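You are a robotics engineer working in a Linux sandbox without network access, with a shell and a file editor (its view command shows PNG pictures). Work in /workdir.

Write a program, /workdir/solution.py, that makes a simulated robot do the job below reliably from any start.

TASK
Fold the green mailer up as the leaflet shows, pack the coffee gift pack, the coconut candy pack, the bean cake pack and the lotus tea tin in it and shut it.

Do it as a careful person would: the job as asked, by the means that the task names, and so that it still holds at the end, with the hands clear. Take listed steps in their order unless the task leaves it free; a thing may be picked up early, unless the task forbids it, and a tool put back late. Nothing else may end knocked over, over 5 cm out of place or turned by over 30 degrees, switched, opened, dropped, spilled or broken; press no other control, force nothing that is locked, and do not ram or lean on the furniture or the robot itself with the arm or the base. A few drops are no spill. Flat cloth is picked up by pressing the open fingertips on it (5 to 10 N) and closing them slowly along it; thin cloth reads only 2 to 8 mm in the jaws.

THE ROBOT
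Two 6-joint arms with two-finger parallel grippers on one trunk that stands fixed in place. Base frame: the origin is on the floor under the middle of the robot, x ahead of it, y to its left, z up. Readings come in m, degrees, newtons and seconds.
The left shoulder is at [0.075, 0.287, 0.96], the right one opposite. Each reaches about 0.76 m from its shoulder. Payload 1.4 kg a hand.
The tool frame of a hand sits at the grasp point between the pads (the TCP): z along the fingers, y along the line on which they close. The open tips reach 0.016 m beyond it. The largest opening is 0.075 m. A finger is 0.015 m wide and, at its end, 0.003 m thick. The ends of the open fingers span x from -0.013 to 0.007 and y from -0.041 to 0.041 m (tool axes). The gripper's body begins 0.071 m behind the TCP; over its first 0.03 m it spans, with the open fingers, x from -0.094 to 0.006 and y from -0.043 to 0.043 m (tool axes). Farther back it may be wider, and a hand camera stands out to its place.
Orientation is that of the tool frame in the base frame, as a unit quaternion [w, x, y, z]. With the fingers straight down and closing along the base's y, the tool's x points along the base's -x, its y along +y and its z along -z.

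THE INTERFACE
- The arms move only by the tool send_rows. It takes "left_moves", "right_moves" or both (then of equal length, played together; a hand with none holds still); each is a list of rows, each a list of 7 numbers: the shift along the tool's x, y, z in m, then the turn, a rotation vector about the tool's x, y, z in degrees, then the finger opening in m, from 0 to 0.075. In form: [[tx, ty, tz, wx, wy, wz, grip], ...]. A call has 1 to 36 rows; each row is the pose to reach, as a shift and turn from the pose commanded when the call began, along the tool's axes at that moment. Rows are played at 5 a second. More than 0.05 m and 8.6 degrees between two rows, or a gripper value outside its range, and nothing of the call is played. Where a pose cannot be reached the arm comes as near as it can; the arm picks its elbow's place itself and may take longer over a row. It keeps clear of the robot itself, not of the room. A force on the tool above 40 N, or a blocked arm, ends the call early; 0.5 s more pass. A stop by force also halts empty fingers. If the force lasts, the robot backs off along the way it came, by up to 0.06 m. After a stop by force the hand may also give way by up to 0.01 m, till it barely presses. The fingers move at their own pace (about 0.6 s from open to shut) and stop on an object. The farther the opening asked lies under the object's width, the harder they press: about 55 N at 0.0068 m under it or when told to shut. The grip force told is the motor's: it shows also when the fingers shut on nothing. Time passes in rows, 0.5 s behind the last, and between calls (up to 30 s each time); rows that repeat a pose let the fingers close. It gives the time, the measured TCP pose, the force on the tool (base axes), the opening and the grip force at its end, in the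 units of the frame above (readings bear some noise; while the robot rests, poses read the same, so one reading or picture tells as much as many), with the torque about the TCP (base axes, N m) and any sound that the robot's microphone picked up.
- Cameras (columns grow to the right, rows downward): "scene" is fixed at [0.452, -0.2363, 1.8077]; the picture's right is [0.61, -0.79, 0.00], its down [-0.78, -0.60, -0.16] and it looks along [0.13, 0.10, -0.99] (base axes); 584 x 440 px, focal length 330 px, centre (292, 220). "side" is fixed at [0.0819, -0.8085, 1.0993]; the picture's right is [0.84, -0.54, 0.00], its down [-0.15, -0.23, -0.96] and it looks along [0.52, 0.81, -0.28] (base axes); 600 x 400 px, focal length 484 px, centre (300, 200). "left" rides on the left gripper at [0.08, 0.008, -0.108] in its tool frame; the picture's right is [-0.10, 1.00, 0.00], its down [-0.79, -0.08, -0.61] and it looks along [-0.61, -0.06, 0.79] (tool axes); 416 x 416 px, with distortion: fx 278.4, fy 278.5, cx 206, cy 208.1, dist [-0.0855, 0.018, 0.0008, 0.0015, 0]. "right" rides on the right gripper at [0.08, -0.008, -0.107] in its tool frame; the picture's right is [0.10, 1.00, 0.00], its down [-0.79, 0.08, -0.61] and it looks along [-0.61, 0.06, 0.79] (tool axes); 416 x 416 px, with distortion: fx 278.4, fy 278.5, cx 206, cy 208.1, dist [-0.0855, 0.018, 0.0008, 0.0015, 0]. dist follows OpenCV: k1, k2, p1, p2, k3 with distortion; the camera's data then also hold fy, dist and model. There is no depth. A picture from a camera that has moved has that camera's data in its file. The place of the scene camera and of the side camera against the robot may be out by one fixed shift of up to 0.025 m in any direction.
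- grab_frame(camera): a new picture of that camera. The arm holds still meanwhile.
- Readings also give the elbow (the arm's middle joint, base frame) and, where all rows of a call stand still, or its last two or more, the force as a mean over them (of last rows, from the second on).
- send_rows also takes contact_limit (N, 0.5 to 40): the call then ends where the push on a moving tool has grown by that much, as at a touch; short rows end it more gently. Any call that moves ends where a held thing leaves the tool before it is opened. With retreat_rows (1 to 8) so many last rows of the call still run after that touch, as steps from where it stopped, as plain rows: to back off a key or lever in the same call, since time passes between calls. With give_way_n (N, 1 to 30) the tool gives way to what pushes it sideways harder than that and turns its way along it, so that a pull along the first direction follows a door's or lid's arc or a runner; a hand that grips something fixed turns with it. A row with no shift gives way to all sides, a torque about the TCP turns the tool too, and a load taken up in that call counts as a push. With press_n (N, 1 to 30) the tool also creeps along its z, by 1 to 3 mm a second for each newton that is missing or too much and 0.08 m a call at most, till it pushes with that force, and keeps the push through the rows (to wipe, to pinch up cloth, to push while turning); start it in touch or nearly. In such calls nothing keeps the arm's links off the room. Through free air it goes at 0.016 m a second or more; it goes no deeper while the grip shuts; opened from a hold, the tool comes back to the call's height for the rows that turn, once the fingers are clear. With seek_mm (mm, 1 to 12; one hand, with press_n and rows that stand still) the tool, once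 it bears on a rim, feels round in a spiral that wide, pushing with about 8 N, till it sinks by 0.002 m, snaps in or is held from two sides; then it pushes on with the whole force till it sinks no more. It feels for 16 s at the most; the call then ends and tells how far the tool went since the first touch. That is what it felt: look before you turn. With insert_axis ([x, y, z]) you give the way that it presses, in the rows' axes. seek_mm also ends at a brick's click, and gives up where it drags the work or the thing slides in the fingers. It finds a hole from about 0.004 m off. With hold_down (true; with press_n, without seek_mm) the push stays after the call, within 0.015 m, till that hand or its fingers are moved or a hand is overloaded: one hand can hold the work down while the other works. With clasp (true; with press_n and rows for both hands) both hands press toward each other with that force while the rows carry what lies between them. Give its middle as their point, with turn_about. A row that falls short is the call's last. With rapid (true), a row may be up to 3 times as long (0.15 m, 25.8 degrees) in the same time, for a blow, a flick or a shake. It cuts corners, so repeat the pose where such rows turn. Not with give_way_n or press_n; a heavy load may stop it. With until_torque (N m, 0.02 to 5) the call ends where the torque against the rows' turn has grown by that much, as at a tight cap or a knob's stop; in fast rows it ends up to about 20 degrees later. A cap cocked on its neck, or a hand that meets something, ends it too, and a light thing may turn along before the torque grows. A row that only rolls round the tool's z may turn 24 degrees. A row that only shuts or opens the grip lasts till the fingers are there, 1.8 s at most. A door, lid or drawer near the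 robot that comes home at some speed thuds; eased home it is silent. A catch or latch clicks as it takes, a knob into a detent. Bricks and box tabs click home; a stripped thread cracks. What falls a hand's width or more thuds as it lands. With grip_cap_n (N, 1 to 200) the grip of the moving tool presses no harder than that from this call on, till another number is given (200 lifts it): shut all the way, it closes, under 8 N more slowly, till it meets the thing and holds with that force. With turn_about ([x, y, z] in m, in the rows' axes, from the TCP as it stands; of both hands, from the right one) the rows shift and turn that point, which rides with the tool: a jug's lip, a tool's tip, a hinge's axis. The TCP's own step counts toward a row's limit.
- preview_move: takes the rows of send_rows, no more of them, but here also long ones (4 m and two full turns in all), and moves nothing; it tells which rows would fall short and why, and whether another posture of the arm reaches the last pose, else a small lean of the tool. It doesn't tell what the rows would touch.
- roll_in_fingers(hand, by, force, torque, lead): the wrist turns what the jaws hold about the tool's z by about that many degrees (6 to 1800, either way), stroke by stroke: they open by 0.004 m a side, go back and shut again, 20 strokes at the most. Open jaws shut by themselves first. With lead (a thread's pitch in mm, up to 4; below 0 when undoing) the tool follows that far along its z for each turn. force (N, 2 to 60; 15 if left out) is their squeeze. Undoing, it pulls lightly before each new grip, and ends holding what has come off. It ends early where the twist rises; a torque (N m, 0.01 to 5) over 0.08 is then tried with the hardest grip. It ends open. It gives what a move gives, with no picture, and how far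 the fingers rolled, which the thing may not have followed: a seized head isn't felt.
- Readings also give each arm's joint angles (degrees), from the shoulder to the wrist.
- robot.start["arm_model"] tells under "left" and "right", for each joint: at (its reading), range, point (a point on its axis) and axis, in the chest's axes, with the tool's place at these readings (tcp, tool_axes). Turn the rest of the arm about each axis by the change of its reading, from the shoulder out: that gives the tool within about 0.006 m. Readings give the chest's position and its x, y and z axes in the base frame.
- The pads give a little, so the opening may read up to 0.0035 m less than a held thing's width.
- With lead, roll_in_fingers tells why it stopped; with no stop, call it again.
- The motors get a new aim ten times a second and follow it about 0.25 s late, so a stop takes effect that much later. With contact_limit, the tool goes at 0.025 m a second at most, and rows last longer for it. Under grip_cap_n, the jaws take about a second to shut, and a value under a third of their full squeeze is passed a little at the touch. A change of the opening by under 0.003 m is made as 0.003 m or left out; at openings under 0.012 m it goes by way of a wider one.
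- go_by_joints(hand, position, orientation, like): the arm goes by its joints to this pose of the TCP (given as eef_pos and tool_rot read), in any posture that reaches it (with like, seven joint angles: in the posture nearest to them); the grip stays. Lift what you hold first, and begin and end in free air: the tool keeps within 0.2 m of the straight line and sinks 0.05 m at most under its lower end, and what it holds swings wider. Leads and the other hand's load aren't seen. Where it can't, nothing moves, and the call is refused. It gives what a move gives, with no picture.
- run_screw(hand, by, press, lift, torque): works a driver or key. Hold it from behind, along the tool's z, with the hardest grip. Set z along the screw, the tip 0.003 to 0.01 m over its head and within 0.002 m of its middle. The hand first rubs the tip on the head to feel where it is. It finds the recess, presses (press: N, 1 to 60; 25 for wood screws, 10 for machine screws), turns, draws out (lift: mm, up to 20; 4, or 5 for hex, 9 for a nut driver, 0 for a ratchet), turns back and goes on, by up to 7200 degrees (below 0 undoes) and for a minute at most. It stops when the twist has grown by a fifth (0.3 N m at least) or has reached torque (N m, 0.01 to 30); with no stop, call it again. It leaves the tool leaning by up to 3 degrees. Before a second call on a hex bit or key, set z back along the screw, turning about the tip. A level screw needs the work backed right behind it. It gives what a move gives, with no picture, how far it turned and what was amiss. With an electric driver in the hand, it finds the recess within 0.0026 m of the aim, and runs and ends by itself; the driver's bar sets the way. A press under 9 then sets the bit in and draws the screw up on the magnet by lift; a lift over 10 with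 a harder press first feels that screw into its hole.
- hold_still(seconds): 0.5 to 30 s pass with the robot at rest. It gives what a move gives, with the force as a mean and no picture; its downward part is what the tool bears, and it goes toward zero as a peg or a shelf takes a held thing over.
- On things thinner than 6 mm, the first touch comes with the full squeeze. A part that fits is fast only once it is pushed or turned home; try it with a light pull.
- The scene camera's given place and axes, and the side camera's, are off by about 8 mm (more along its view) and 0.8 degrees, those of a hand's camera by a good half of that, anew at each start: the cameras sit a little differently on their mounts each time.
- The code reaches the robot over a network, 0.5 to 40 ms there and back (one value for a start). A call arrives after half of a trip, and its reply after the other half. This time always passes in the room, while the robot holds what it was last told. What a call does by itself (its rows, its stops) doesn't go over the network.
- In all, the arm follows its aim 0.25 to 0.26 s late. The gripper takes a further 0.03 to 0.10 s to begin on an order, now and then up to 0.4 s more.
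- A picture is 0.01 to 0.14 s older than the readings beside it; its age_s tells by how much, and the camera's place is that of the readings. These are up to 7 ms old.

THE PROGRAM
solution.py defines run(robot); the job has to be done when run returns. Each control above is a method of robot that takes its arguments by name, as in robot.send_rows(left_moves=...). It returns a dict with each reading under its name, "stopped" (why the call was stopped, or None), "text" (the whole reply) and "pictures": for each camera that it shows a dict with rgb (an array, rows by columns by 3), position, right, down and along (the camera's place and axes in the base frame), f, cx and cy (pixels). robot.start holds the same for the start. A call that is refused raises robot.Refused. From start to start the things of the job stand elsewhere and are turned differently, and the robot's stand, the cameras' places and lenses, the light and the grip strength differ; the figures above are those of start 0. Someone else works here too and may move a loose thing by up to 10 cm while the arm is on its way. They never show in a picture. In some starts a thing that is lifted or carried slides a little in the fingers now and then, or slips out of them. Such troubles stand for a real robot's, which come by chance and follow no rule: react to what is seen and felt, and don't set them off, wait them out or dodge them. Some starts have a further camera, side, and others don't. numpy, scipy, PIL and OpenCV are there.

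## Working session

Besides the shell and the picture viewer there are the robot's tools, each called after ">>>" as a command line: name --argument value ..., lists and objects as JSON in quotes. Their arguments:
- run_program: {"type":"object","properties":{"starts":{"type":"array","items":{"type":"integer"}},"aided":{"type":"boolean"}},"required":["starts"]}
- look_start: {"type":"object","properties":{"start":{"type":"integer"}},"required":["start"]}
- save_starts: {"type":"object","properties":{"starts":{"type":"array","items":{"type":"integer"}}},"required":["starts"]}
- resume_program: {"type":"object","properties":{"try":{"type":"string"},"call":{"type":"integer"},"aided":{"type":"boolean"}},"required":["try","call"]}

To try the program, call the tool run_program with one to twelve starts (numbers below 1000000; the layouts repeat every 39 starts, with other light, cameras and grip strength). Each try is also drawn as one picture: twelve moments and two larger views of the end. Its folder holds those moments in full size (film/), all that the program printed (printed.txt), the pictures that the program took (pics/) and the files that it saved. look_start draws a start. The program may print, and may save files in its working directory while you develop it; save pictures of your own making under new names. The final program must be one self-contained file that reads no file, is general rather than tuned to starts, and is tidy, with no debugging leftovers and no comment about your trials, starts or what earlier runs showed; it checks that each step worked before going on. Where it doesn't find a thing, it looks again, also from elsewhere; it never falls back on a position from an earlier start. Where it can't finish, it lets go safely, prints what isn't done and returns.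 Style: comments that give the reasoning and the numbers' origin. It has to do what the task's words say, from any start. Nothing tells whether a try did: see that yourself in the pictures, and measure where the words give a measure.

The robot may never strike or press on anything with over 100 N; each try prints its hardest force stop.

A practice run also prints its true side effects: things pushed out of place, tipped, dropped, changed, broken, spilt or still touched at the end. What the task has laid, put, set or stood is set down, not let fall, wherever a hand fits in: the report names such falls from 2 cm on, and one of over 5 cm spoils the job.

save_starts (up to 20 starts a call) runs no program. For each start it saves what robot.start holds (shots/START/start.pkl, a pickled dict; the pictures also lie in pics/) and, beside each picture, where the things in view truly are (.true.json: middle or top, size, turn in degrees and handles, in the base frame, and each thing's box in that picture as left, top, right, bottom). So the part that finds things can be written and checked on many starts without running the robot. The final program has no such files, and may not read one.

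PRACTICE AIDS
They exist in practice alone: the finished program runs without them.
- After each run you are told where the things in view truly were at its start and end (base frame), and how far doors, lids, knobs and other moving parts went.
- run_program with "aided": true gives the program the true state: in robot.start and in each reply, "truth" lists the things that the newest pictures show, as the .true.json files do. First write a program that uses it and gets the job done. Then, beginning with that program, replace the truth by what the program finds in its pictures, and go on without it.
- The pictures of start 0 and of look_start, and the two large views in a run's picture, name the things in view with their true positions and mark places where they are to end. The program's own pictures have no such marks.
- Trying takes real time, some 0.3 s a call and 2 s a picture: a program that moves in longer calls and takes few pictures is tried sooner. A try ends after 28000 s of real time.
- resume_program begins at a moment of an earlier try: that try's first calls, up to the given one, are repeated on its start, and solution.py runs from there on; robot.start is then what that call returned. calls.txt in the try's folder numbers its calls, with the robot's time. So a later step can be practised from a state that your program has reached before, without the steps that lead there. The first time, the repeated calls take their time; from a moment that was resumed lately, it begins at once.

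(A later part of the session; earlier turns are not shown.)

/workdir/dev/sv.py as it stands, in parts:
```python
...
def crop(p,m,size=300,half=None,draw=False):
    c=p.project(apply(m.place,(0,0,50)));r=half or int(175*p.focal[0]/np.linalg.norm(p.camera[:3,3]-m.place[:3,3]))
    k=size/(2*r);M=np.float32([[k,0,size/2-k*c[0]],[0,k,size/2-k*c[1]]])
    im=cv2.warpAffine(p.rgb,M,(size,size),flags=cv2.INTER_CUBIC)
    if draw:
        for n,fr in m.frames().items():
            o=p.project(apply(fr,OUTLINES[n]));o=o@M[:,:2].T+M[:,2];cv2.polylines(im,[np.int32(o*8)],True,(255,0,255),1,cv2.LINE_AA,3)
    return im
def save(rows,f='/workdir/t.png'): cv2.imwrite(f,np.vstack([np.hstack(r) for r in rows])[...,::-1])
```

```bash
cd /workdir; cat src/g_goods.py
```

```text
# ---------------------------------------------------------------- seeing the goods

COFFEE, CANDY, CAKE, TIN = 'coffee gift pack', 'coconut candy pack', 'bean cake pack', 'lotus tea tin'
# Length, width and height as they lie.
SIZES = {COFFEE: (80, 42, 22), CANDY: (66, 38, 18), CAKE: (56, 36, 18), TIN: (42, 42, 21)}
CELL = 2.0


def ramp(values, none, full):
    return np.clip((values - none) / (full - none), 0, 1)


def disc(size):
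    return cv2.getStructuringElement(cv2.MORPH_ELLIPSE, (size, size))


def likeness(name, light, green, yellow):
    """How much each spot has this thing's colours, from the logarithms of its brightness and colour
    ratios against the table's. Measured: coffee -0.6, -0.05, 0; cake -0.3, -0.5, -0.1; candy
    0.65, 0.24, -0.2; the tin's rim 0.1, -0.1, -0.3. Sheen takes them all toward white."""
    if name == COFFEE:
        return ramp(np.abs(cv2.blur(green, (5, 5))), 0.2, 0.12) * ramp(cv2.blur(light, (5, 5)), 0.35, 0.15)
    if name == CAKE:
        return ramp(green, -0.06, -0.18) * ramp(yellow - green / 2, -0.16, -0.04)
    if name == CANDY:
        return ramp(light, -0.3, 0.1) * ramp(green, 0.05, 0.15) * ramp(yellow, -0.03, -0.1) * ramp(yellow, -0.45, -0.35)
    return ramp(yellow - green / 2, -0.1, -0.2) * ramp(green, 0.16, 0.06) * ramp(yellow, -0.12, -0.22)


def outline(name, angle, slant=(0, 0)):
    """A thing's shape on a grid of cells, and a ring round it. Seen at a slant, its top and
    its foot lie that far from its middle."""
    length, width, _ = SIZES[name]
    rim = ([(cos(a) * width / 2, sin(a) * width / 2) for a in range(0, 360, 15)] if name == TIN else
           [(x * length / 2, y * width / 2) for x in (-1, 1) for y in (-1, 1)])
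    rim = np.array(rim) @ rot_z(angle)[:2, :2].T
    corners = cv2.convexHull(np.int32((np.vstack([rim + slant, rim - slant])[:, ::-1] / CELL + 40) * 4 + 2))
    shape = cv2.resize(cv2.fillPoly(np.zeros((324, 324), np.float32), [corners], 1.0), (81, 81), interpolation=cv2.INTER_AREA)
    return shape, cv2.dilate(shape, disc(13)) - cv2.dilate(shape, disc(5))


def coffee_print(angle):
    """The frame and the letters on the coffee pack as measured on pictures, drawn 4 dots to the mm."""
    ink = cv2.rectangle(np.zeros((648, 648), np.uint8), (176, 251), (472, 397), 255, 5)
    for text, at, size, stroke in (('CA', (196, 326), 2.25, 11), ('PHE', (311, 326), 2.25, 11), ('40g', (290, 366), 1.15, 5)):
        cv2.putText(ink, text, at, cv2.FONT_HERSHEY_SIMPLEX, size, 255, stroke)
    ink = cv2.warpAffine(ink, cv2.getRotationMatrix2D((323.5, 323.5), angle - 90, 1), ink.shape)
    return cv2.GaussianBlur(cv2.resize(np.float32(ink), (81, 81), interpolation=cv2.INTER_AREA), (0, 0), 1.0)


def mean_under(image, mask):
    return cv2.matchTemplate(image, mask / mask.sum(), cv2.TM_CCORR)


def correlation(image, pattern, mask):
    pattern = mask * (pattern - (mask * pattern).sum() / mask.sum())
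    spread = np.maximum(mean_under(image * image, mask) - mean_under(image, mask) ** 2, 0.06 ** 2)   # more than the grain's
    return cv2.matchTemplate(image, pattern, cv2.TM_CCORR) / np.sqrt(spread * mask.sum() * (pattern ** 2).sum())


def spot(picture, name, near, reach, hidden=None, packed=None):
    """The pose of a thing's foot within `reach` (along x, y) of a point, or None. It has to fill its
    shape with its own colours or with glare, and to have table or card round it. The coffee pack is
    as brown as the table, so it is known by its print. What the mailer `hidden` covers is left out.
    For a look into the box, `packed` has the poses of the other things there; their sides lie in shade."""
    height = SIZES[name][2] * (1 if name == COFFEE else 0.5 if packed is None else 0.7)
    x, y = (centre + CELL * np.arange(-round(r / CELL) - 40, round(r / CELL) + 41) for centre, r in zip(near, reach))
    grid = np.stack([*np.meshgrid(x, y, indexing='ij'), np.full((len(x), len(y)), TABLE + 1 + height)], -1)
    pixels = picture.project(grid).astype(np.float32)
    pixels[apply(inverse(picture.camera), grid)[..., 2] < 20] = -9
    light, green, yellow, kind = (cv2.remap(image, pixels[..., 0], pixels[..., 1], cv2.INTER_LINEAR)
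                                  for image in (picture.logs[..., 1], picture.green, picture.yellow, picture.evidence))
    table, shown = kind < -0.5, light > 1
    if hidden:
        shown &= cv2.remap(picture.silhouette(hidden), pixels[..., 0], pixels[..., 1], cv2.INTER_NEAREST) == 0
    if table.sum() < 300:
        return None
    shade = np.where(table, light, np.median(light[table]))
    light = light - cv2.medianBlur(np.uint8(np.clip(shade * 40, 0, 255)), 61) / np.float32(40)
    green, yellow = green - np.median(green[table]), yellow - np.median(yellow[table])
    own = likeness(name, light, green, yellow) * shown
    foreign = np.zeros_like(own)
    if name == COFFEE:      # the cake pack has a like print, and the card's cut edge looks like a frame
        foreign = ramp(green, -0.15, -0.3) * ramp(light, -0.9, -0.5) + np.float32(2 * ((kind > 0.5) | ~shown))
    if name == CANDY:       # the tin's label is as white as this pack
        foreign = likeness(TIN, light, green, yellow)
    glare = ramp(yellow, -0.12, -0.2) * ramp(light, -0.7, -0.4) * (kind < 0.5) * shown
    filled = cv2.morphologyEx(np.maximum(own, glare), cv2.MORPH_CLOSE, disc(5))
    if name == TIN and packed is not None:      # its label, inside the rim, is as green as the card
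        filled = np.maximum(filled, cv2.morphologyEx(own, cv2.MORPH_CLOSE, disc(17)))
    ground = np.abs(kind) * (1 if name == COFFEE else 1 - filled)
    for other, place in (packed or {}).items():
        taken = (np.abs(apply(inverse(place), grid)[..., :2]) < np.divide(SIZES[other][:2], 2) + 3).all(axis=-1)
        ground[taken], filled[taken] = 1, 0.6 * filled[taken]
    brighter, yellower = (cv2.morphologyEx(image, cv2.MORPH_TOPHAT, disc(9)) for image in (light, yellow))
    marks = ramp(brighter, 0, 1.4) * (1 - likeness(CANDY, light, green, yellow)) + ramp(yellower, 0, 0.5)
    marks = cv2.GaussianBlur(np.minimum(marks, 0.8), (0, 0), 0.8)

    def score(angle, slant, window):
        shape, ring = outline(name, angle, slant)
        true, free = mean_under(own[window], shape), mean_under(ground[window], ring)
        pure = 1 - ramp(mean_under(foreign[window], shape), 0.12, 0.45)
        if name == COFFEE:
            free = ramp(free, 0.45, 0.8) if packed is None else 1
            return correlation(marks[window], coffee_print(angle), shape) * free * ramp(true, 0.12, 0.35) * pure
        return mean_under(filled[window], shape) * np.sqrt(np.abs(free) * (0.4 + 0.6 * free)) * ramp(true, 0.03, 0.2) * pure

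    def best_match(angles, slant, window):
        scores = {angle: score(angle, slant, window) for angle in ((0,) if name == TIN else angles)}
        angle = max(scores, key=lambda a: scores[a].max())
        at = np.unravel_index(scores[angle].argmax(), scores[angle].shape)
        return scores[angle].max(), angle, np.add(at, [w.start for w in window])

    _, angle, at = best_match(range(0, 360, 8) if name == COFFEE else range(-90, 90, 15), (0, 0), (slice(0, None),) * 2)
    ray = grid[at[0] + 40, at[1] + 40] - picture.camera[:3, 3]
    window = tuple(slice(max(0, i - 12), i + 93) for i in at)
    best, angle, at = best_match(range(angle - 16, angle + 17, 2), ray[:2] / ray[2] * (SIZES[name][2] - height), window)
    picture.score = best
    return on_table(x[at[0] + 40], y[at[1] + 40], angle) if best > (0.52 if name == COFFEE else 0.55 if packed else 0.62) else None


# ---------------------------------------------------------------- packing

# Everything goes in side by side on the floor, held by jaws that close along the box. For each
# thing: where it is let go (x, y), the y it is then pushed to, the side that the jaws span, and
# their squeeze. The fingers are too thick to set a thing down near a side wall; hence the push.
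# Wings and tuck leave x from -50 and y within 90 free. The cake would keep a dent from 7 N on.
SLOTS = {COFFEE: (5, 42, 61, 42, 14), CANDY: (6, -44, -63, 38, 14), CAKE: (-18, -2, -2, 56, 4), TIN: (30, -2, -2, 42, 14)}


def reaching(x):
    """The hand leans back so far that its body clears the upright lid with the fingertips at x."""
    return lean(0, 31 + 0.42 * x, 0)


def grasp(name, place, gap):
    """The hand on a thing that stands at `place`; the aim's point is the middle of its foot."""
    R = reaching(SLOTS[name][0])
    return Aim(place[:3, 3], place[:3, :3] @ R, gap, tip=TIP - R.T @ (2, 0, 7.5))


def hover(aim):
    return aim.but(45 * UP - 25 * aim.R[:, 2])


def choose_grasp(body, side, name, place, gap=OPEN):
    """Of the turns that give the same grip, the one with most room for the arm. If need be the
    hand comes askew: the closing jaws then set the thing straight."""
    arm, others = body.arms[side], body.other(side).balls()
    frames = np.array(list(body.mailer.frames().values()))

    def room(choice):
        aim = grasp(name, choice[0], gap)
        (q, _, low), (above, _, high) = arm.solve(aim.but(12 * UP)), arm.solve(hover(aim))
        return (min(low, high, 20, *(body.clearance(side, one, gap, frames, others) + 12 for one in (q, above)))
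                - abs(yaw_of(choice[0])) / 60 - abs(choice[1]) / 2)

    turns = range(-90, 91, 15) if name == TIN else (-90, 90) if name == CAKE else (0, 180)
    skews = (0, -10, 10, -20, 20) if name in (COFFEE, CANDY) else (0,)
    return max(((place @ pose(R=rot_z(angle + skew)), skew) for angle in turns for skew in skews), key=room)[0]


def follow_box(body):
    """Goes by the scene camera alone only if the box has clearly been moved. False if it is not seen."""
    known = body.mailer
    seen = observe(body)
    if apart(body.mailer.place, known.place) < 12:
        body.mailer = known
    return seen


def find(body, name, closely):
    """Looks for a thing outside the box with the scene camera, and failing that with the hand cameras."""
    place = None if closely else spot(body.look('scene'), name, (430, -30), (250, 560), body.mailer)
    for y in (330, 170, 470):
        for side, s in SIGN.items():
            if place is None and body.travel(rest=1, **{side: Aim((330, s * y, 960), lean(0, 8, 0), OPEN)}):
                place = spot(body.look(side), name, (430, s * y), (220, 200), body.mailer)
                park(body, side)
    if place is None:
        raise Failed(f'the {name} is not to be seen')
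    log('found', name, place[:2, 3], yaw_of(place))
    return place


def approach(body, side, name, place):
    """Brings the hand over a thing and looks, till it is where the hand expects it. Returns the pose to grasp."""
    for _ in range(5):
        grip = choose_grasp(body, side, name, place)
        above, seen = hover(grasp(name, grip, OPEN)), None
        # Glare can blot out a pack's print; from higher up and more upright it lies elsewhere.
        for rise, upright in ((0, 0), (60, 20), (110, 38)):
            view = above.but(rise * UP, R=above.R @ rot_y(upright))
            if seen is None and body.arms[side].solve(view)[2] > 0 and body.travel(rest=1, **{side: view}):
                seen = spot(body.look(side), name, place[:2, 3], (130, 130), body.mailer)
        if seen is None:
            break
        turned = (yaw_of(seen) - yaw_of(place) + 90) % 180 - 90
        log('seen', name, seen[:2, 3], '%.0f' % yaw_of(seen), (seen - place)[:2, 3], '%.0f' % turned)
        if np.linalg.norm((seen - place)[:2, 3]) < 15 and abs(turned) < 20:
            return pose(seen[:3, 3], rot_z(turned) @ grip[:3, :3])
        place = seen
    raise Failed(f'the {name} is not where it was seen')


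def pick(body, side, name, aim):
    width, squeeze = SLOTS[name][3:]
    body.move(**{side: [aim.but(gap=width + 12)]})
    body.move(rest=4, options={'grip_cap_n': squeeze}, **{side: [aim.but(gap=0)]})
    check('grip %.1f' % body.arms[side].gap)
    if abs(body.arms[side].gap - width + 1) > 3.5:
        raise Failed(f'the jaws missed the {name}')
    body.picked.add(name)
    body.stowed.pop(name, None)
    body.trail = [aim.but(gap=0)]


def carry(body, side, name, aims, **how):
    """Moves a held thing. If it meets something, it is taken back the way it came."""
    arm, body.carrying = body.arms[side], True
    try:
        moved = body.move(**{side: aims}, **how)
    finally:
        body.carrying = False
    if 'left the tool' in (body.reply['stopped'] or '') or arm.gap < SLOTS[name][3] - 7:
        raise Failed(f'the {name} slipped out of the fingers')
    body.trail += aims[:-1]
    if not moved or np.linalg.norm(arm.here(aims[-1].tip).p - aims[-1].p) > 14:
        body.move(step=14, **{side: body.trail[::-1]})
        raise Failed(f'the {name} met something on its way')
    body.trail.append(aims[-1])


def in_box(body, name, x, y, z, gap=0):
    return grasp(name, body.mailer.place @ pose((x, y, z)), gap)


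def fetch(body, side, name, place):
    """Carries a thing low over the table, so that it has not far to fall, and then over the side wall."""
    x, s = SLOTS[name][0] - 20, SIGN[side]
    # The lid's flat wings stand out to y = 140, and the hand is 43 wide either way.
    start = apply(inverse(body.mailer.place), place[:3, 3])
    lane = s * max(s * start[1], 215)
    lifted = grasp(name, place, 0).but(32 * UP)
    way = [in_box(body, name, *p) for p in ((start[0], lane, 32), (x, lane, 32), (x, s * 180, 36), (x, s * 160, 78))]
    carry(body, side, name, [lifted, lifted.but(p=way[0].p)] + way[1:])
    follow_box(body)
    carry(body, side, name, [in_box(body, name, x + 8, SLOTS[name][1], 78)], step=14)


def stow(body, side, name):
    """Sets a thing down in the box and pushes it to its place."""
    (x, y, end, width, _), arm = SLOTS[name], body.arms[side]

    def finger(y, z):
        """It leans, and so bears on the thing some 4 mm nearer than its tip is."""
        return Aim(apply(body.mailer.place, (x + 4, y, z)), body.mailer.place[:3, :3] @ reaching(x + 4), 0)

    carry(body, side, name, [in_box(body, name, x - 3, y, 68), in_box(body, name, x, y, 35)], step=14)
    carry(body, side, name, [in_box(body, name, x, y, z) for z in (10, CARD - 0.5)], step=6, rest=1)
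    check('set down')
    body.move(rest=2, options={'grip_cap_n': 200}, **{side: [in_box(body, name, x, y, CARD, width + 7)]})
    body.move(step=10, **{side: [in_box(body, name, x - 2, y, 34, width + 7)]})
    if end != y:
        way = np.sign(end)
        behind, last = y - way * (width / 2 + 13), end - way * (width / 2 + 3)
        body.move(**{side: [finger(behind, 42)]}, rest=2)
        body.move(step=7, rest=1, **{side: [finger(behind, 11), finger(last, 11)]})
        check('pushed')
        body.move(step=12, **{side: [finger(last - way * 8, 13), finger(last - way * 8, 40)]})
    body.move(**{side: [arm.aim.but((-20, 0, 70))]})
    body.stowed[name] = pose((x, end, 0), rot_z(90 * (name == CAKE)))


def in_order(body, name):
    """A thing has to lie in its slot while others are still to come. With all of them in, it is
    enough that it leaves room for the wings and the tuck."""
    if name not in body.stowed:
        return False
    place, (x, _, y, _, _), (length, width, _) = body.stowed[name], SLOTS[name], SIZES[name]
    if body.redone.count(name) >= 3:    # more handling would hardly better it
        return True
    askew = 0 if name == TIN else abs(sin(yaw_of(place) - 90 * (name == CAKE)))
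    in_slot = abs(place[0, 3] - x) < 14 and abs(place[1, 3] - y) < 13 and askew < sin(20)
    front, side = np.abs(place[:2, :2] if name != TIN else np.eye(2)) @ (length / 2, width / 2)
    return in_slot or len(body.stowed) == len(SLOTS) and place[0, 3] - front > -51 and abs(place[1, 3]) + side < 93


def hook_inward(body, name, across):
    """Shut fingers slide down beside a side wall and push a thing toward the middle, while the other
    hand holds the box. `across` is half the thing's span along the box."""
    x, y = body.stowed[name][:2, 3]
    half = Half(body, 'left' if y > 0 else 'right')
    on_top = any(abs(y - place[1, 3]) < 35 for other, place in body.stowed.items() if other != name and other in (COFFEE, CANDY))
    x, z, outside = np.clip(x + 4, -20, 35), 30 if on_top else 11, min(abs(y) + across + 10, 90)

    def finger(y, z, outward=0):
        return half.aim((x, y, z), rot_x(np.interp(y, (65, 85), (0, 20))) @ reaching(x), 0, (0, outward, 0))

    last = across + min(30, abs(SLOTS[name][1]) + 10)
    hold_wall(half)
    half.travel(finger(outside - 10, 95))
    half.move([finger(outside - 6, 50), finger(outside, 36)], step=10)
    half.move([finger(outside, z)], step=3, rest=1)
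    check('hook')
    half.move([finger(last, z)], step=4, rest=1)
    check('slid')
    half.move([finger(last + 5, z + 5), finger(last, 95)])
    release_wall(half)


def repack(body, name):
    """Sets a thing down anew that lies badly in the box. The jaws fit round it only away from the side walls."""
    place, (length, width, _), gap = body.stowed[name], SIZES[name], SLOTS[name][3] + 14
    body.redone.append(name)
    if abs(place[1, 3]) > min(abs(SLOTS[name][1]) + 22, 74 - gap / 2):
        hook_inward(body, name, width / 2 if name == TIN else np.abs(place[1, :2]) @ (length / 2, width / 2))
        return
    side = 'left' if body.mailer.place[1, 3] > 0 else 'right'
    grip = choose_grasp(body, side, name, body.mailer.place @ place @ pose(CARD * UP), gap)
    aim = grasp(name, grip, gap)
    body.travel(**{side: hover(aim).but(30 * UP)})
    body.move(rest=1, **{side: [aim.but(40 * UP)]})
    if not body.move(step=5, options={'contact_limit': 6}, **{side: [aim.but(4 * UP)]}):
        raise Failed(f'the jaws do not get round the {name}')
    pick(body, side, name, aim)
    carry(body, side, name, [aim.but((-3, 0, 45), gap=0)], step=12)
    stow(body, side, name)


def pack(body):
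    """Packs the next thing, or sees to one that lies badly in the box."""
    name = next(name for name in SLOTS if not in_order(body, name))
    for side in SIGN:
        if body.mailer.folds[side + ' wing'] > 22:
            hold_wall(Half(body, side))
            flatten_wing(Half(body, side))
            release_wall(Half(body, side))
    park(body)
    if name in body.stowed:
        repack(body, name)
        return
    place = find(body, name, body.setbacks % 3 == 2)
    side = 'left' if place[1, 3] > body.mailer.place[1, 3] else 'right'
    place = approach(body, side, name, place)
    aim = grasp(name, place, OPEN)
    body.move(step=12, rest=1, **{side: [hover(aim).but(-20 * UP), aim.but(6 * UP), aim]})
    pick(body, side, name, aim)
    fetch(body, side, name, place)
    stow(body, side, name)


def all_packed(body):
    """Looks straight down into the box with a hand's camera and notes where the things lie in it."""
    park(body)
    if not follow_box(body):
        recognise(body, lid=4)
    views = []
    for side, tilt in itertools.product(SIGN, (-5, 5, 15)):
        R = facing(5, tilt)
        views.append((side, Half(body, side).aim((-5, 0, 20) - R @ (330 * unit((-0.36, 0, 1)) + (80, 0, -124)), R, OPEN)))
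    side, view = max(views, key=lambda view: min(10, body.arms[view[0]].solve(view[1])[2]))
    body.travel(rest=1, **{side: view})
    picture = body.look(side)
    fit = Fit([picture], body.mailer, place=(6, 2))
    log('inside fit', fit.matched, fit.denied, (inverse(body.mailer.place) @ fit.mailer.place)[:2, 3])
    keep(body, [picture])
    if agrees(fit, 100):
        body.mailer = fit.mailer
    for name in filter(body.picked.__contains__, SLOTS):
        others = {other: body.mailer.place @ place for other, place in body.stowed.items() if other != name}
        place = spot(picture, name, body.mailer.place[:2, 3], (45, 85), packed=others)
        log('  inside', name, '%.2f' % picture.score, None if place is None else ((inverse(body.mailer.place) @ place)[:2, 3], yaw_of(place)))
        if place is not None:
            body.stowed[name] = inverse(body.mailer.place) @ place
        elif name in body.stowed:
            # Shade or glare may keep a thing from being known; it still hides the card where it was put.
            top = [(x, y, 22) for x in range(-14, 15, 4) for y in range(-14, 15, 4)]
            columns, rows = picture.project(apply(body.mailer.place @ body.stowed[name], top)).T
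            if map_coordinates(picture.green, [rows, columns], order=1).mean() > 0.25:
                del body.stowed[name]
    check('packed')
    return all(in_order(body, name) for name in SLOTS)
```

```bash
cd /workdir; ls runs/091_start50 | head -30; ls runs/091_start50/pics | tail -30 | tr '\n' ' '; grep -nE 'found|seen|not to be|setback|inside' runs/091_start50/out.txt | cut -c1-160 | head -30; cat dev/g6.py; cat dev/sv.py
```

```text
calls.txt
film
film.png
out.txt
pics
printed.txt
solution.py
state_1.pkl
state_2.pkl
state_3.pkl
survey_137.pkl
survey_189.pkl
survey_263.pkl
survey_290.pkl
survey_319.pkl
survey_348.pkl
survey_376.pkl
survey_405.pkl
survey_434.pkl
survey_462.pkl
survey_491.pkl
survey_520.pkl
survey_548.pkl
survey_577.pkl
survey_606.pkl
survey_634.pkl
survey_663.pkl
survey_692.pkl
survey_720.pkl
survey_749.pkl
818_left.json 818_left.png 821_right.json 821_right.png 828_scene.json 828_scene.png 830_left.json 830_left.png 831_scene.json 831_scene.png 833_scene.json 833_scene.png 835_left.json 835_left.png 838_right.json 838_right.png 841_left.json 841_left.png 844_right.json 844_right.png 847_left.json 847_left.png 850_right.json 850_right.png 857_scene.json 857_scene.png 859_left.json 859_left.png 860_scene.json 860_scene.png 77:found coffee gift pack [270. 202.] -84.00000000000003
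78:seen coffee gift pack [270. 202.] -80 [0. 0.] 4
84:inside fit 190 12 [ 1.2 -0. ]
85:  inside coffee gift pack 0.85 (array([ 7.1, 57.9]), -5.999999999999997)
87:SETBACK the coconut candy pack is not to be seen
89:inside fit 198 0 [ 0.8 -0.4]
90:  inside coffee gift pack 0.86 (array([ 7.3, 59.9]), -5.999999999999997)
92:SETBACK the coconut candy pack is not to be seen
94:inside fit 191 0 [-0.6 -1.6]
95:  inside coffee gift pack 0.84 (array([ 7.1, 57.9]), -5.999999999999997)
97:SETBACK the coconut candy pack is not to be seen
99:inside fit 188 6 [0.8 0.9]
100:  inside coffee gift pack 0.85 (array([ 7.1, 57.9]), -5.999999999999997)
102:SETBACK the coconut candy pack is not to be seen
104:inside fit 194 2 [-0.2  0.6]
105:  inside coffee gift pack 0.86 (array([ 7.2, 59.9]), -5.999999999999997)
107:SETBACK the coconut candy pack is not to be seen
109:inside fit 199 2 [0.  0.3]
110:  inside coffee gift pack 0.85 (array([ 7.2, 57.9]), -5.999999999999997)
112:SETBACK the coconut candy pack is not to be seen
114:inside fit 197 0 [-0.2 -0.4]
115:  inside coffee gift pack 0.83 (array([ 7.2, 59.9]), -5.999999999999997)
117:SETBACK the coconut candy pack is not to be seen
119:inside fit 184 5 [ 0.5 -0. ]
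120:  inside coffee gift pack 0.85 (array([ 7.2, 57.9]), -5.999999999999997)
122:SETBACK the coconut candy pack is not to be seen
124:inside fit 179 18 [-0.5 -0.3]
125:  inside coffee gift pack 0.86 (array([ 7.1, 57.9]), -5.999999999999997)
127:SETBACK the coconut candy pack is not to be seen
129:inside fit 184 12 [-0.4 -0.7]
# confusion test: each detector on each thing, scene shots + hand pictures of runs
exec(open('/workdir/dev/sv.py').read())
import json,os
from PIL import Image,ImageDraw
from multiprocessing import Pool
L=pickle.load(open('/workdir/dev/layouts.pkl','rb'))
names=[n for n in SIZES if n[:4] in (sys.argv[1] if len(sys.argv)>1 else 'coff coco bean lotu')]
def truth(s): return {n:np.array(L[s%39][n]) for n in SIZES}
cases=[]
for s in sorted(int(os.path.basename(d)) for d in glob.glob('/workdir/shots/*')):
    d=pickle.load(open(f'/workdir/shots/{s}/start.pkl','rb'))['pictures']['scene'];p=Picture(d,given_camera(d))
    cases+=[('scene',f'{s}',(d,given_camera(d),p.colour_cast()),n,truth(s)[n]) for n in SIZES]
for r in sorted(glob.glob('/workdir/runs/08[0-4]*_start*')+glob.glob('/workdir/runs/09*_start*')):
    s=int(r.split('start')[-1]);st=glob.glob(r+'/state_*.pkl')
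    try: casts=pickle.load(open(sorted(st)[0],'rb'))['rest']['casts']
    except Exception: continue
    count={}
    for f in sorted(glob.glob(r+'/pics/*_left.json')+glob.glob(r+'/pics/*_right.json')):
        d=json.load(open(f));cam=given_camera(d)
        for n in SIZES:
            t=truth(s)[n];l=apply(inverse(cam),[*t[:2],735])
            if l[2]>60 and np.linalg.norm(l)<300 and abs(l[0]/l[2])<.2 and -.55<l[1]/l[2]<-.1 and count.get(n,0)<1 and int(os.path.basename(f)[:3])>60:
                count[n]=1;d['rgb']=np.array(Image.open(f[:-5]+'.png').convert('RGB'))
                cases.append(('hand',r[-12:-6].strip('/s')+' %d '%s+os.path.basename(f)[:3],(d,cam,casts[f.split('_')[-1][:-5]]),n,t))
def hidden(p,n,t):
    T=on_table(*t[:2],0);g=np.array([(x,y,15) for x in range(-24,25,6) for y in range(-24,25,6)]);u=p.project(apply(T,g)).round().astype(int)
    u=np.clip(u,0,np.array(p.green.shape[::-1])-1);return ((np.abs(p.green[u[:,1],u[:,0]])<.07)&((p.logs[u[:,1],u[:,0],1]<4.6)|(n in(COFFEE,CAKE)))&(np.abs(p.yellow[u[:,1],u[:,0]])<.1)).mean()>.15
def one(c):
    cv2.setNumThreads(1);kind,tag,a,n,t=c;p=Picture(*a)
    if kind=='scene' and hidden(p,n,t): return None
    out={}
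    for m in names: p.score=0;spot(p,m,t[:2],(26,26));out[m]=p.score
    cx,cy=p.project([*t[:2],735]).round().astype(int);h=25 if kind=='scene' else 90
    return kind,tag,n,out,Image.fromarray(p.rgb).crop((cx-h,cy-h,cx+h,cy+h)).resize((120,120),Image.LANCZOS)
R=[r for r in Pool(4).map(one,cases) if r];bad=[];np.set_printoptions(precision=2)
for m in names:
  for kind in('scene','hand'):
    print(m[:4],kind,end=': ')
    for n in SIZES:
        a=sorted([r for r in R if r[0]==kind and r[2]==n],key=lambda r:r[3][m]*(1 if n==m else -1));v=np.array([r[3][m] for r in a])
        print(n[:4],v[:5] if n==m else v[:2],'med %.2f n%d'%(np.median(v),len(v)) if n==m else '',end=' ')
        for r in a[:5]:
            if (r[3][m]<.65 if n==m else r[3][m]>.5): im=r[4].copy();ImageDraw.Draw(im).text((1,1),'%s\n%s %.2f'%(r[1],m[:4],r[3][m]),fill=(0,255,255));bad.append(im)
    print()
W=Image.new('RGB',(1200,120*((len(bad)-1)//10+1) or 10))
for i,im in enumerate(bad): W.paste(im,(i%10*120,i//10*120))
W.save('/workdir/t.png')
import sys,glob,pickle,numpy as np,cv2
src=''.join(open(f).read() for f in sorted(glob.glob('/workdir/src/*.py')))
exec(src)
np.set_printoptions(precision=1,suppress=True,linewidth=170)
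def log(*a):print(*a)
def load(f):
    S=pickle.load(open(f,'rb'))
    P=[Picture(d,d['camera'],S['casts'][c],d['slack']) for d,c in zip(S['pics'],('scene','left','right'))]
    return S,P
def surveys(run): return sorted(glob.glob(f'/workdir/runs/{run}/survey_*.pkl'))
def crop(p,m,size=300,half=None,draw=False):
    c=p.project(apply(m.place,(0,0,50)));r=half or int(175*p.focal[0]/np.linalg.norm(p.camera[:3,3]-m.place[:3,3]))
    k=size/(2*r);M=np.float32([[k,0,size/2-k*c[0]],[0,k,size/2-k*c[1]]])
    im=cv2.warpAffine(p.rgb,M,(size,size),flags=cv2.INTER_CUBIC)
    if draw:
        for n,fr in m.frames().items():
            o=p.project(apply(fr,OUTLINES[n]));o=o@M[:,:2].T+M[:,2];cv2.polylines(im,[np.int32(o*8)],True,(255,0,255),1,cv2.LINE_AA,3)
    return im
def save(rows,f='/workdir/t.png'): cv2.imwrite(f,np.vstack([np.hstack(r) for r in rows])[...,::-1])
```

```bash
cd /workdir; python3 - <<'E'
from PIL import Image
import glob
fs=['828_scene','835_left','838_right','844_right','850_right']
W=Image.new('RGB',(1250,860))
im=Image.open('runs/091_start50/pics/833_scene.png');W.paste(im,(0,0))
W.paste(im.crop((280,250,440,410)).resize((440,440),Image.LANCZOS),(600,0))
for i,f in enumerate(fs[2:]): W.paste(Image.open(f'runs/091_start50/pics/{f}.png'),(i*416,442))
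W.save('t.png')
E
```

```text
(no output)
```

View /workdir/t.png

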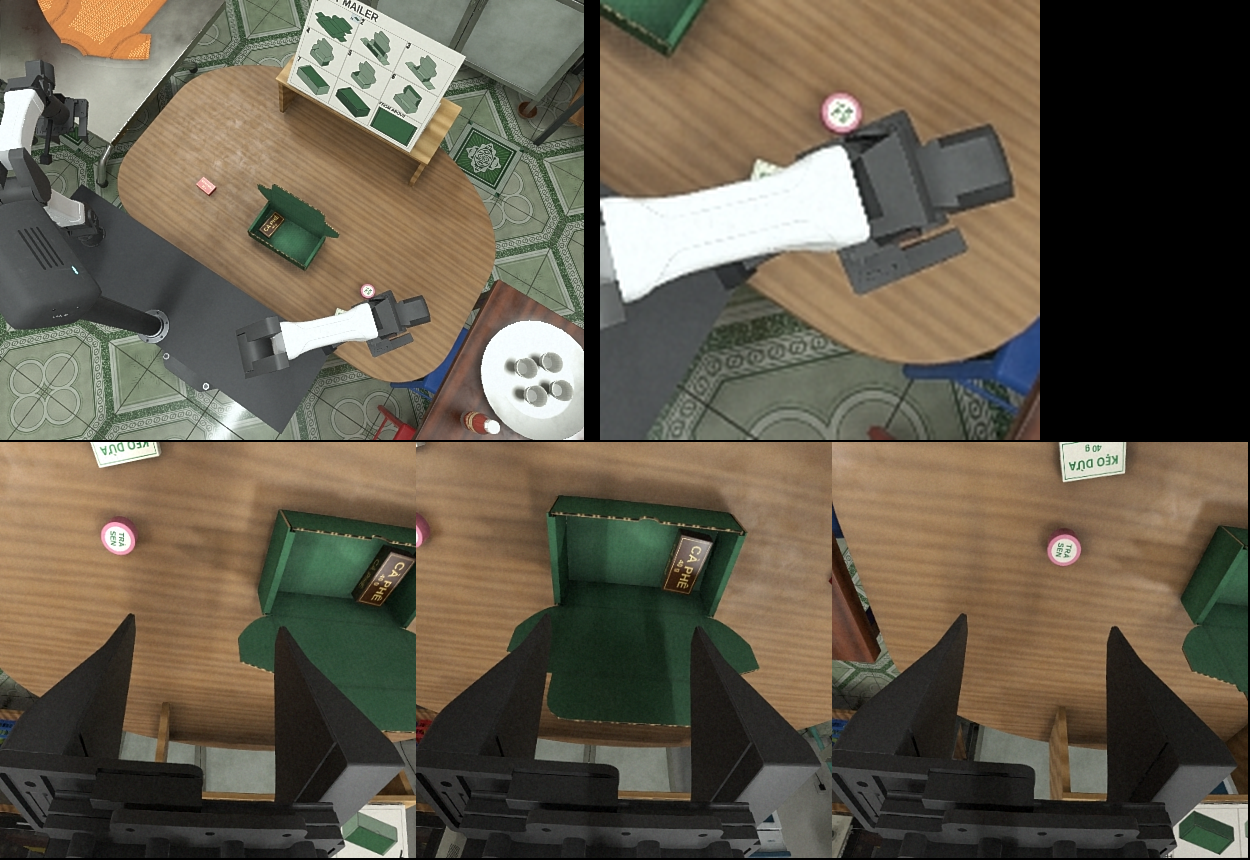

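```bash
cd /workdir; cat src/c_body.py
```

```text
# ---------------------------------------------------------------- moving

# Stiffness of the joints in N m / rad, found by pressing on the table. A push is made by
# commanding each joint beyond its place by torque / stiffness.
STIFFNESS = np.array([80.0, 80.0, 80.0, 10.0, 10.0, 10.0])
# An arm counts as blocked when it trails its command by some 100 mm, which limits a push.
MOST_GIVE = 80.0
# Each joint rests this far short of its command (friction; for the first also play in the gear).
LAG = np.radians([0.25, 0.38, 0.27, 0.24, 0.25, 0.22])
PLAY = np.radians([0.13, 0, 0, 0, 0, 0])
# How far the links give under load unseen by the motors, per N m; fitted to hand-camera pictures.
FLEX = np.radians([0.0, 0.05, 0.08, 0.4, 1.0, 0.0])
# The same fit puts the shoulders this far off their nominal place (mm, then radians).
USUAL_SEAT = np.array([3.0, 1.0, -3.0, 0.0, -0.0213, 0.0])
TIP = np.array([0.0, 0.0, 16.0])
OPEN = 75.0
# Balls (x, y, z, radius in the tool frame) that cover the hand; a finger's y counts from its pad.
FINGER_BALLS = np.array([[0, 1, 11, 6], [-3, 2, 0, 8], [-3, 3, -13, 9], [-19, 3, -14, 10], [-7, 7, -32, 13],
                         [-35, 7, -34, 14], [-58, 10, -52, 16], [-10, 10, -52, 16]], float)
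HAND_BALLS = np.array([[x, y, -80, 27] for x in (-16, -44, -72) for y in (-22, 22)]
                      + [[-44, 0, -120, 35], [-44, 0, -166, 35], [88, 0, -122, 20], [50, 0, -125, 14],
                         [15, 0, -125, 14]], float)
# The robot's own deck, seen in the scene camera: it reaches out to here and is this high.
DECK_X, DECK_Z = 170.0, 900.0


def ball_gap(a, b):
    return (np.linalg.norm(a[:, None, :3] - b[None, :, :3], axis=2) - a[:, None, 3] - b[None, :, 3]).min()


class Aim:
    """A wish for one hand: its point `tip` at p, turned to R, pushing with `force`."""

    def __init__(self, p, R, gap, force=(0, 0, 0), tip=TIP):
        self.p, self.R, self.gap = np.array(p, float), R, float(gap)
        self.force, self.tip = np.array(force, float), np.array(tip, float)

    def tool(self):
        return pose(self.p - self.R @ self.tip, self.R)

    def but(self, shift=(0, 0, 0), **changes):
        new = Aim(self.p + shift, self.R, self.gap, self.force, self.tip)
        for name, value in changes.items():
            setattr(new, name, value if name == 'gap' else np.array(value, float))
        return new

    def toward(self, other, t):
        start = apply(self.tool(), other.tip)
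        return Aim(start + t * (other.p - start), self.R @ turn(t * turn_vector(self.R.T @ other.R)),
                   self.gap + t * (other.gap - self.gap), self.force + t * (other.force - self.force), other.tip)


def seat_pose(seat):
    return pose(SHOULDER_Z * UP) @ nudge(seat) @ pose(-SHOULDER_Z * UP)


class Arm:
    """One arm's readings, its last command, and what is known of its errors."""

    def __init__(self, side, reply):
        self.side = side
        self.seat = seat_pose(USUAL_SEAT)
        self.offsets = np.zeros(6)      # true joint angles less the read ones
        self.mount = np.eye(4)          # how the hand's camera sits off its given place
        self.heading = np.zeros(6)      # the way each joint last turned, -1 to 1
        self.note(reply)
        self.gap_command = min(OPEN, self.gap)
        self.aim = Aim((0, 0, 0), np.eye(3), 0)
        self.lose_track()

    def note(self, reply):
        self.read = pose(np.array(reply[self.side + '_eef_pos']) * 1000,
                         from_quaternion(reply[self.side + '_tool_rot']))
        self.q_read = solve(self.side, self.read)[0]
        self.gap = reply[self.side + '_finger_gap'] * 1000

    def lose_track(self):
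        """After a call was cut short, the robot's command is only known to be near the reading."""
        self.command, self.q_motor, self.exact = self.read, self.q_read, False
        self.aim = self.here(self.aim.tip)

    def loaded_joints(self):
        """The read joint angles with the links' give added, but not yet the offsets."""
        weight = torques(self.side, self.q_read, TIP, np.zeros(3))[0]
        return self.q_read + FLEX * (weight - STIFFNESS * (self.q_motor - self.q_read)) - PLAY * self.heading

    def joints(self):
        return self.loaded_joints() + self.offsets

    def tool(self):
        return self.seat @ forward(self.side, self.joints())

    def here(self, tip=TIP):
        T = self.tool()
        return Aim(apply(T, tip), T[:3, :3], self.gap_command, tip=tip)

    def solve(self, aim):
        """True joint angles for an aim, the motors' angles that bring it about, and the room left."""
        q, room = solve(self.side, inverse(self.seat) @ aim.tool())
        weight, push = torques(self.side, q, aim.tip, aim.force)
        give = np.linalg.norm((forward(self.side, q + push / STIFFNESS) - forward(self.side, q))[:3, 3])
        push = push * MOST_GIVE / max(give, MOST_GIVE)
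        motor = q - self.offsets - FLEX * (weight - push) + push / STIFFNESS
        return q, motor, min(room + 3, solve(self.side, forward(self.side, motor))[1])

    def balls(self, q=None, gap=None):
        """Balls that cover the arm from the elbow on."""
        T, axes, joints = chain(self.side, self.joints() if q is None else q)
        finger = FINGER_BALLS + (0, (self.gap if gap is None else gap) / 2, 0, 0)
        hand = np.vstack([finger, finger * (1, -1, 1, 1), HAND_BALLS])
        hand[:, :3] = apply(T, hand[:, :3])
        forearm = [[*(joints[3] + t * (joints[2] - joints[3])), 38] for t in (0, 0.25, 0.5, 0.75, 1)]
        balls = np.vstack([hand, forearm, [*(joints[4] - 55 * axes[4]), 35]])
        balls[:, :3] = apply(self.seat, balls[:, :3])
        return balls

    def track(self, motors, gaps):
        """Rows through these motor angles: split to a row's limits, and ahead by the joints' lag."""
        rows = []
        for motor, gap in zip(motors, gaps):
            start = self.q_motor
            step = inverse(forward(self.side, start)) @ forward(self.side, motor)
            parts = math.ceil(max(np.linalg.norm(step[:3, 3]) / 38, np.linalg.norm(turn_vector(step[:3, :3])) / 0.11,
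                                  1e-6))
            self.heading = np.clip(self.heading + (motor - start) / 0.003, -1, 1)
            rows += [(forward(self.side, start + (motor - start) * (i + 1) / parts + LAG * self.heading), gap)
                     for i in range(parts)]
            self.q_motor = motor
        return rows


class Body:
    """Both arms: turns aims into rows and keeps track of what was commanded."""

    def __init__(self, robot):
        self.robot = robot
        self.arms = {side: Arm(side, robot.start) for side in SIGN}
        self.mailer = None
        self.reply = robot.start
        self.clicks = 0
        self.locked = set()     # the sides whose tabs have clicked
        self.carrying = False
        self.picked = set()     # the things that have been in the jaws
        self.redone = []        # a thing's name for each time it was taken up again in the box
        self.trail = []         # the way that the thing in hand has come
        self.stowed = {}        # where things lie in the box, in its frame
        self.pressed_shut = False
        self.round = self.setbacks = 0      # of the present step: rounds so far, and those that went wrong
        self.scene_mount = np.eye(4)
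        self.casts = dict.fromkeys(('scene', 'left', 'right'), (0.0, 0.0, 0.0))

    def look(self, camera):
        data = self.robot.grab_frame(camera=camera)['pictures'][camera]
        if camera == 'scene':
            return Picture(data, given_camera(data) @ self.scene_mount, self.casts[camera], (0.5, 0.02))
        arm = self.arms[camera]
        place = arm.tool() @ inverse(arm.read) @ given_camera(data) @ arm.mount
        return Picture(data, place, self.casts[camera], (1.0, 0.25))

    def other(self, side):
        return self.arms['left' if side == 'right' else 'right']

    def note(self, reply):
        self.reply = reply
        self.clicks += str(reply.get('heard')).count('click')
        for arm in self.arms.values():
            arm.note(reply)

    def play(self, tracks, **options):
        """Plays lists of (pose, gap) commands, one list a hand. False if they were cut short."""
        count = max(map(len, tracks.values()))
        tracks = {side: track + track[-1:] * (count - len(track)) for side, track in tracks.items()}
        restarts = 0
        while any(tracks.values()):
            moves = {}
            for side, track in tracks.items():
                arm = self.arms[side]
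                back = inverse(arm.command)
                moves[side + '_moves'] = [
                    [*map(float, (back @ T)[:3, 3] / 1000), *map(float, np.degrees(turn_vector((back @ T)[:3, :3]))),
                     min(max(gap, 0.0), OPEN) / 1000] for T, gap in track[:36]]
            try:
                self.note(self.robot.send_rows(**moves, **options))
            except self.robot.Refused as refusal:
                for arm in self.arms.values():
                    arm.q_motor, arm.aim = solve(arm.side, arm.command)[0], arm.here()
                raise Failed(f'a move was refused: {refusal}') from None
            for side, track in tracks.items():
                self.arms[side].command, self.arms[side].gap_command = track[:36][-1]
            stop = self.reply['stopped'] or ''
            if 'left the tool' in stop and not self.carrying and restarts < 3:
                # Card that springs from between the fingers counts as a lost load: go on from that row.
                restarts, row = restarts + 1, int(re.search(r'row (\d+)', stop)[1]) - 1
                for side, arm in self.arms.items():
                    track = tracks.get(side, [(arm.command, arm.gap_command)])
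                    goal, gap = track[min(row, len(track) - 1)]
                    arm.command, arm.exact = arm.read, False
                    tracks[side] = [(part_way(arm.read, goal, t), gap) for t in (0.33, 0.67, 1)] + track[row + 1:]
                count = max(map(len, tracks.values()))
                tracks = {side: track + track[-1:] * (count - len(track)) for side, track in tracks.items()}
            elif stop or any('out of reach' in key for key in self.reply):
                for side in SIGN if stop else tracks:   # a stop also takes the push off a hand that holds still
                    self.arms[side].lose_track()
                return False
            else:
                tracks = {side: track[36:] for side, track in tracks.items()}
        return True

    def move(self, step=20.0, swing=7.0, rest=0, options=None, **ways):
        """Moves the hands in straight lines through their aims, by `step` mm or `swing` degrees a row."""
        plans = {}
        for side, way in ways.items():
            arm, aims = self.arms[side], []
            for goal in way:
                start = aims[-1] if aims else arm.aim
                count = math.ceil(max(np.linalg.norm(goal.p - apply(start.tool(), goal.tip)) / step,
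                                      math.degrees(np.linalg.norm(turn_vector(start.R.T @ goal.R))) / swing,
                                      np.linalg.norm(goal.force - start.force) / 8, 1e-6) - 1e-7)
                aims += [start.toward(goal, (i + 1) / count) for i in range(count)]
            _, motors, rooms = zip(*map(arm.solve, aims))
            if min(rooms) < 0:
                raise Failed(f'the {side} hand cannot reach where it is needed')
            plans[side] = motors, aims
        return self.follow(plans, rest, options or {})

    def follow(self, plans, rest, options):
        tracks = {}
        for side, (motors, aims) in plans.items():
            rows = self.arms[side].track(motors, [aim.gap for aim in aims])
            tracks[side] = rows + rows[-1:] * rest
            self.arms[side].aim = aims[-1]
        return self.play(tracks, **options)

    def clearance(self, side, q, gap, frames, others):
        """How far an arm at these true joint angles stays from everything it should not touch."""
        mine = self.arms[side].balls(q, gap)
        centres, radii = mine[:, :3], mine[:, 3]
        deck = np.hypot(np.maximum(centres[:, 0] - DECK_X, 0), np.maximum(centres[:, 2] - DECK_Z, 0))
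        gaps = [(centres[:, 2] - radii).min() - TABLE - 10, (deck - radii).min(), ball_gap(mine, others) - 15]
        if frames is not None:
            gaps.append((panel_gaps(frames, centres) - radii).min())
        return min(gaps)

    def route(self, side, goal, gap):
        """True joint angles that lead to the goal through free air, by way of random higher
        postures if the direct way is barred. Near both ends only their own clearance is asked."""
        start = self.arms[side].joints()
        frames = self.mailer and np.array(list(self.mailer.frames().values()))
        others = self.other(side).balls()
        ends = [(q, self.clearance(side, q, gap, frames, others)) for q in (start, goal)]

        def free(a, b):
            for t in np.linspace(0, 1, 2 + int(np.abs(b - a).max() / 0.04))[1:]:
                q = a + t * (b - a)
                wanted = min([25.0] + [room - 2 + 25 * np.abs(q - end).max() for end, room in ends])
                if self.clearance(side, q, gap, frames, others) < wanted:
                    return False
            return True

        if free(start, goal):
            return []
        random = np.random.default_rng(0)
        for attempt in range(400):
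            spread = 0.1 + attempt / 400
            stops = []
            for t in ((0.5,), (0.1, 0.9))[attempt % 2]:
                lift = random.uniform(0, spread)
                q = start + (t + random.normal(0, 0.15)) * (goal - start) + random.normal(0, spread / 3, 6)
                stops.append(np.clip(q + lift * np.array([0, -1, 0, 1, 0, 0]), LIMITS[:, 0] + 0.1, LIMITS[:, 1] - 0.1))
            if all(free(a, b) for a, b in zip([start] + stops, stops + [goal])):
                return stops
        raise Failed(f'the {side} hand finds no free way')

    def travel(self, rest=0, **goals):
        """Takes hands through free air to their aims, by the joints."""
        plans = {}
        for side, aim in goals.items():
            arm = self.arms[side]
            q, motor, room = arm.solve(aim)
            if room < 0:
                raise Failed(f'the {side} hand cannot reach where it is needed')
            stops = [arm.q_motor] + [stop + motor - q for stop in self.route(side, q, aim.gap)] + [motor]
            motors = [a + t * (b - a) for a, b in zip(stops, stops[1:])
                      for t in np.linspace(0, 1, 2 + int(np.abs(b - a).max() / 0.35))[1:]]
            plans[side] = motors, [aim] * len(motors)
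        if not self.follow(plans, rest, {}):
            return False
        for side in goals:
            arm = self.arms[side]
            if not arm.exact:   # rows are relative; only this call takes a pose as it is
                with contextlib.suppress(self.robot.Refused):
                    self.note(self.robot.go_by_joints(hand=side, position=list(map(float, arm.command[:3, 3] / 1000)),
                                                      orientation=to_quaternion(arm.command[:3, :3])))
                    arm.exact = True
        return True
```

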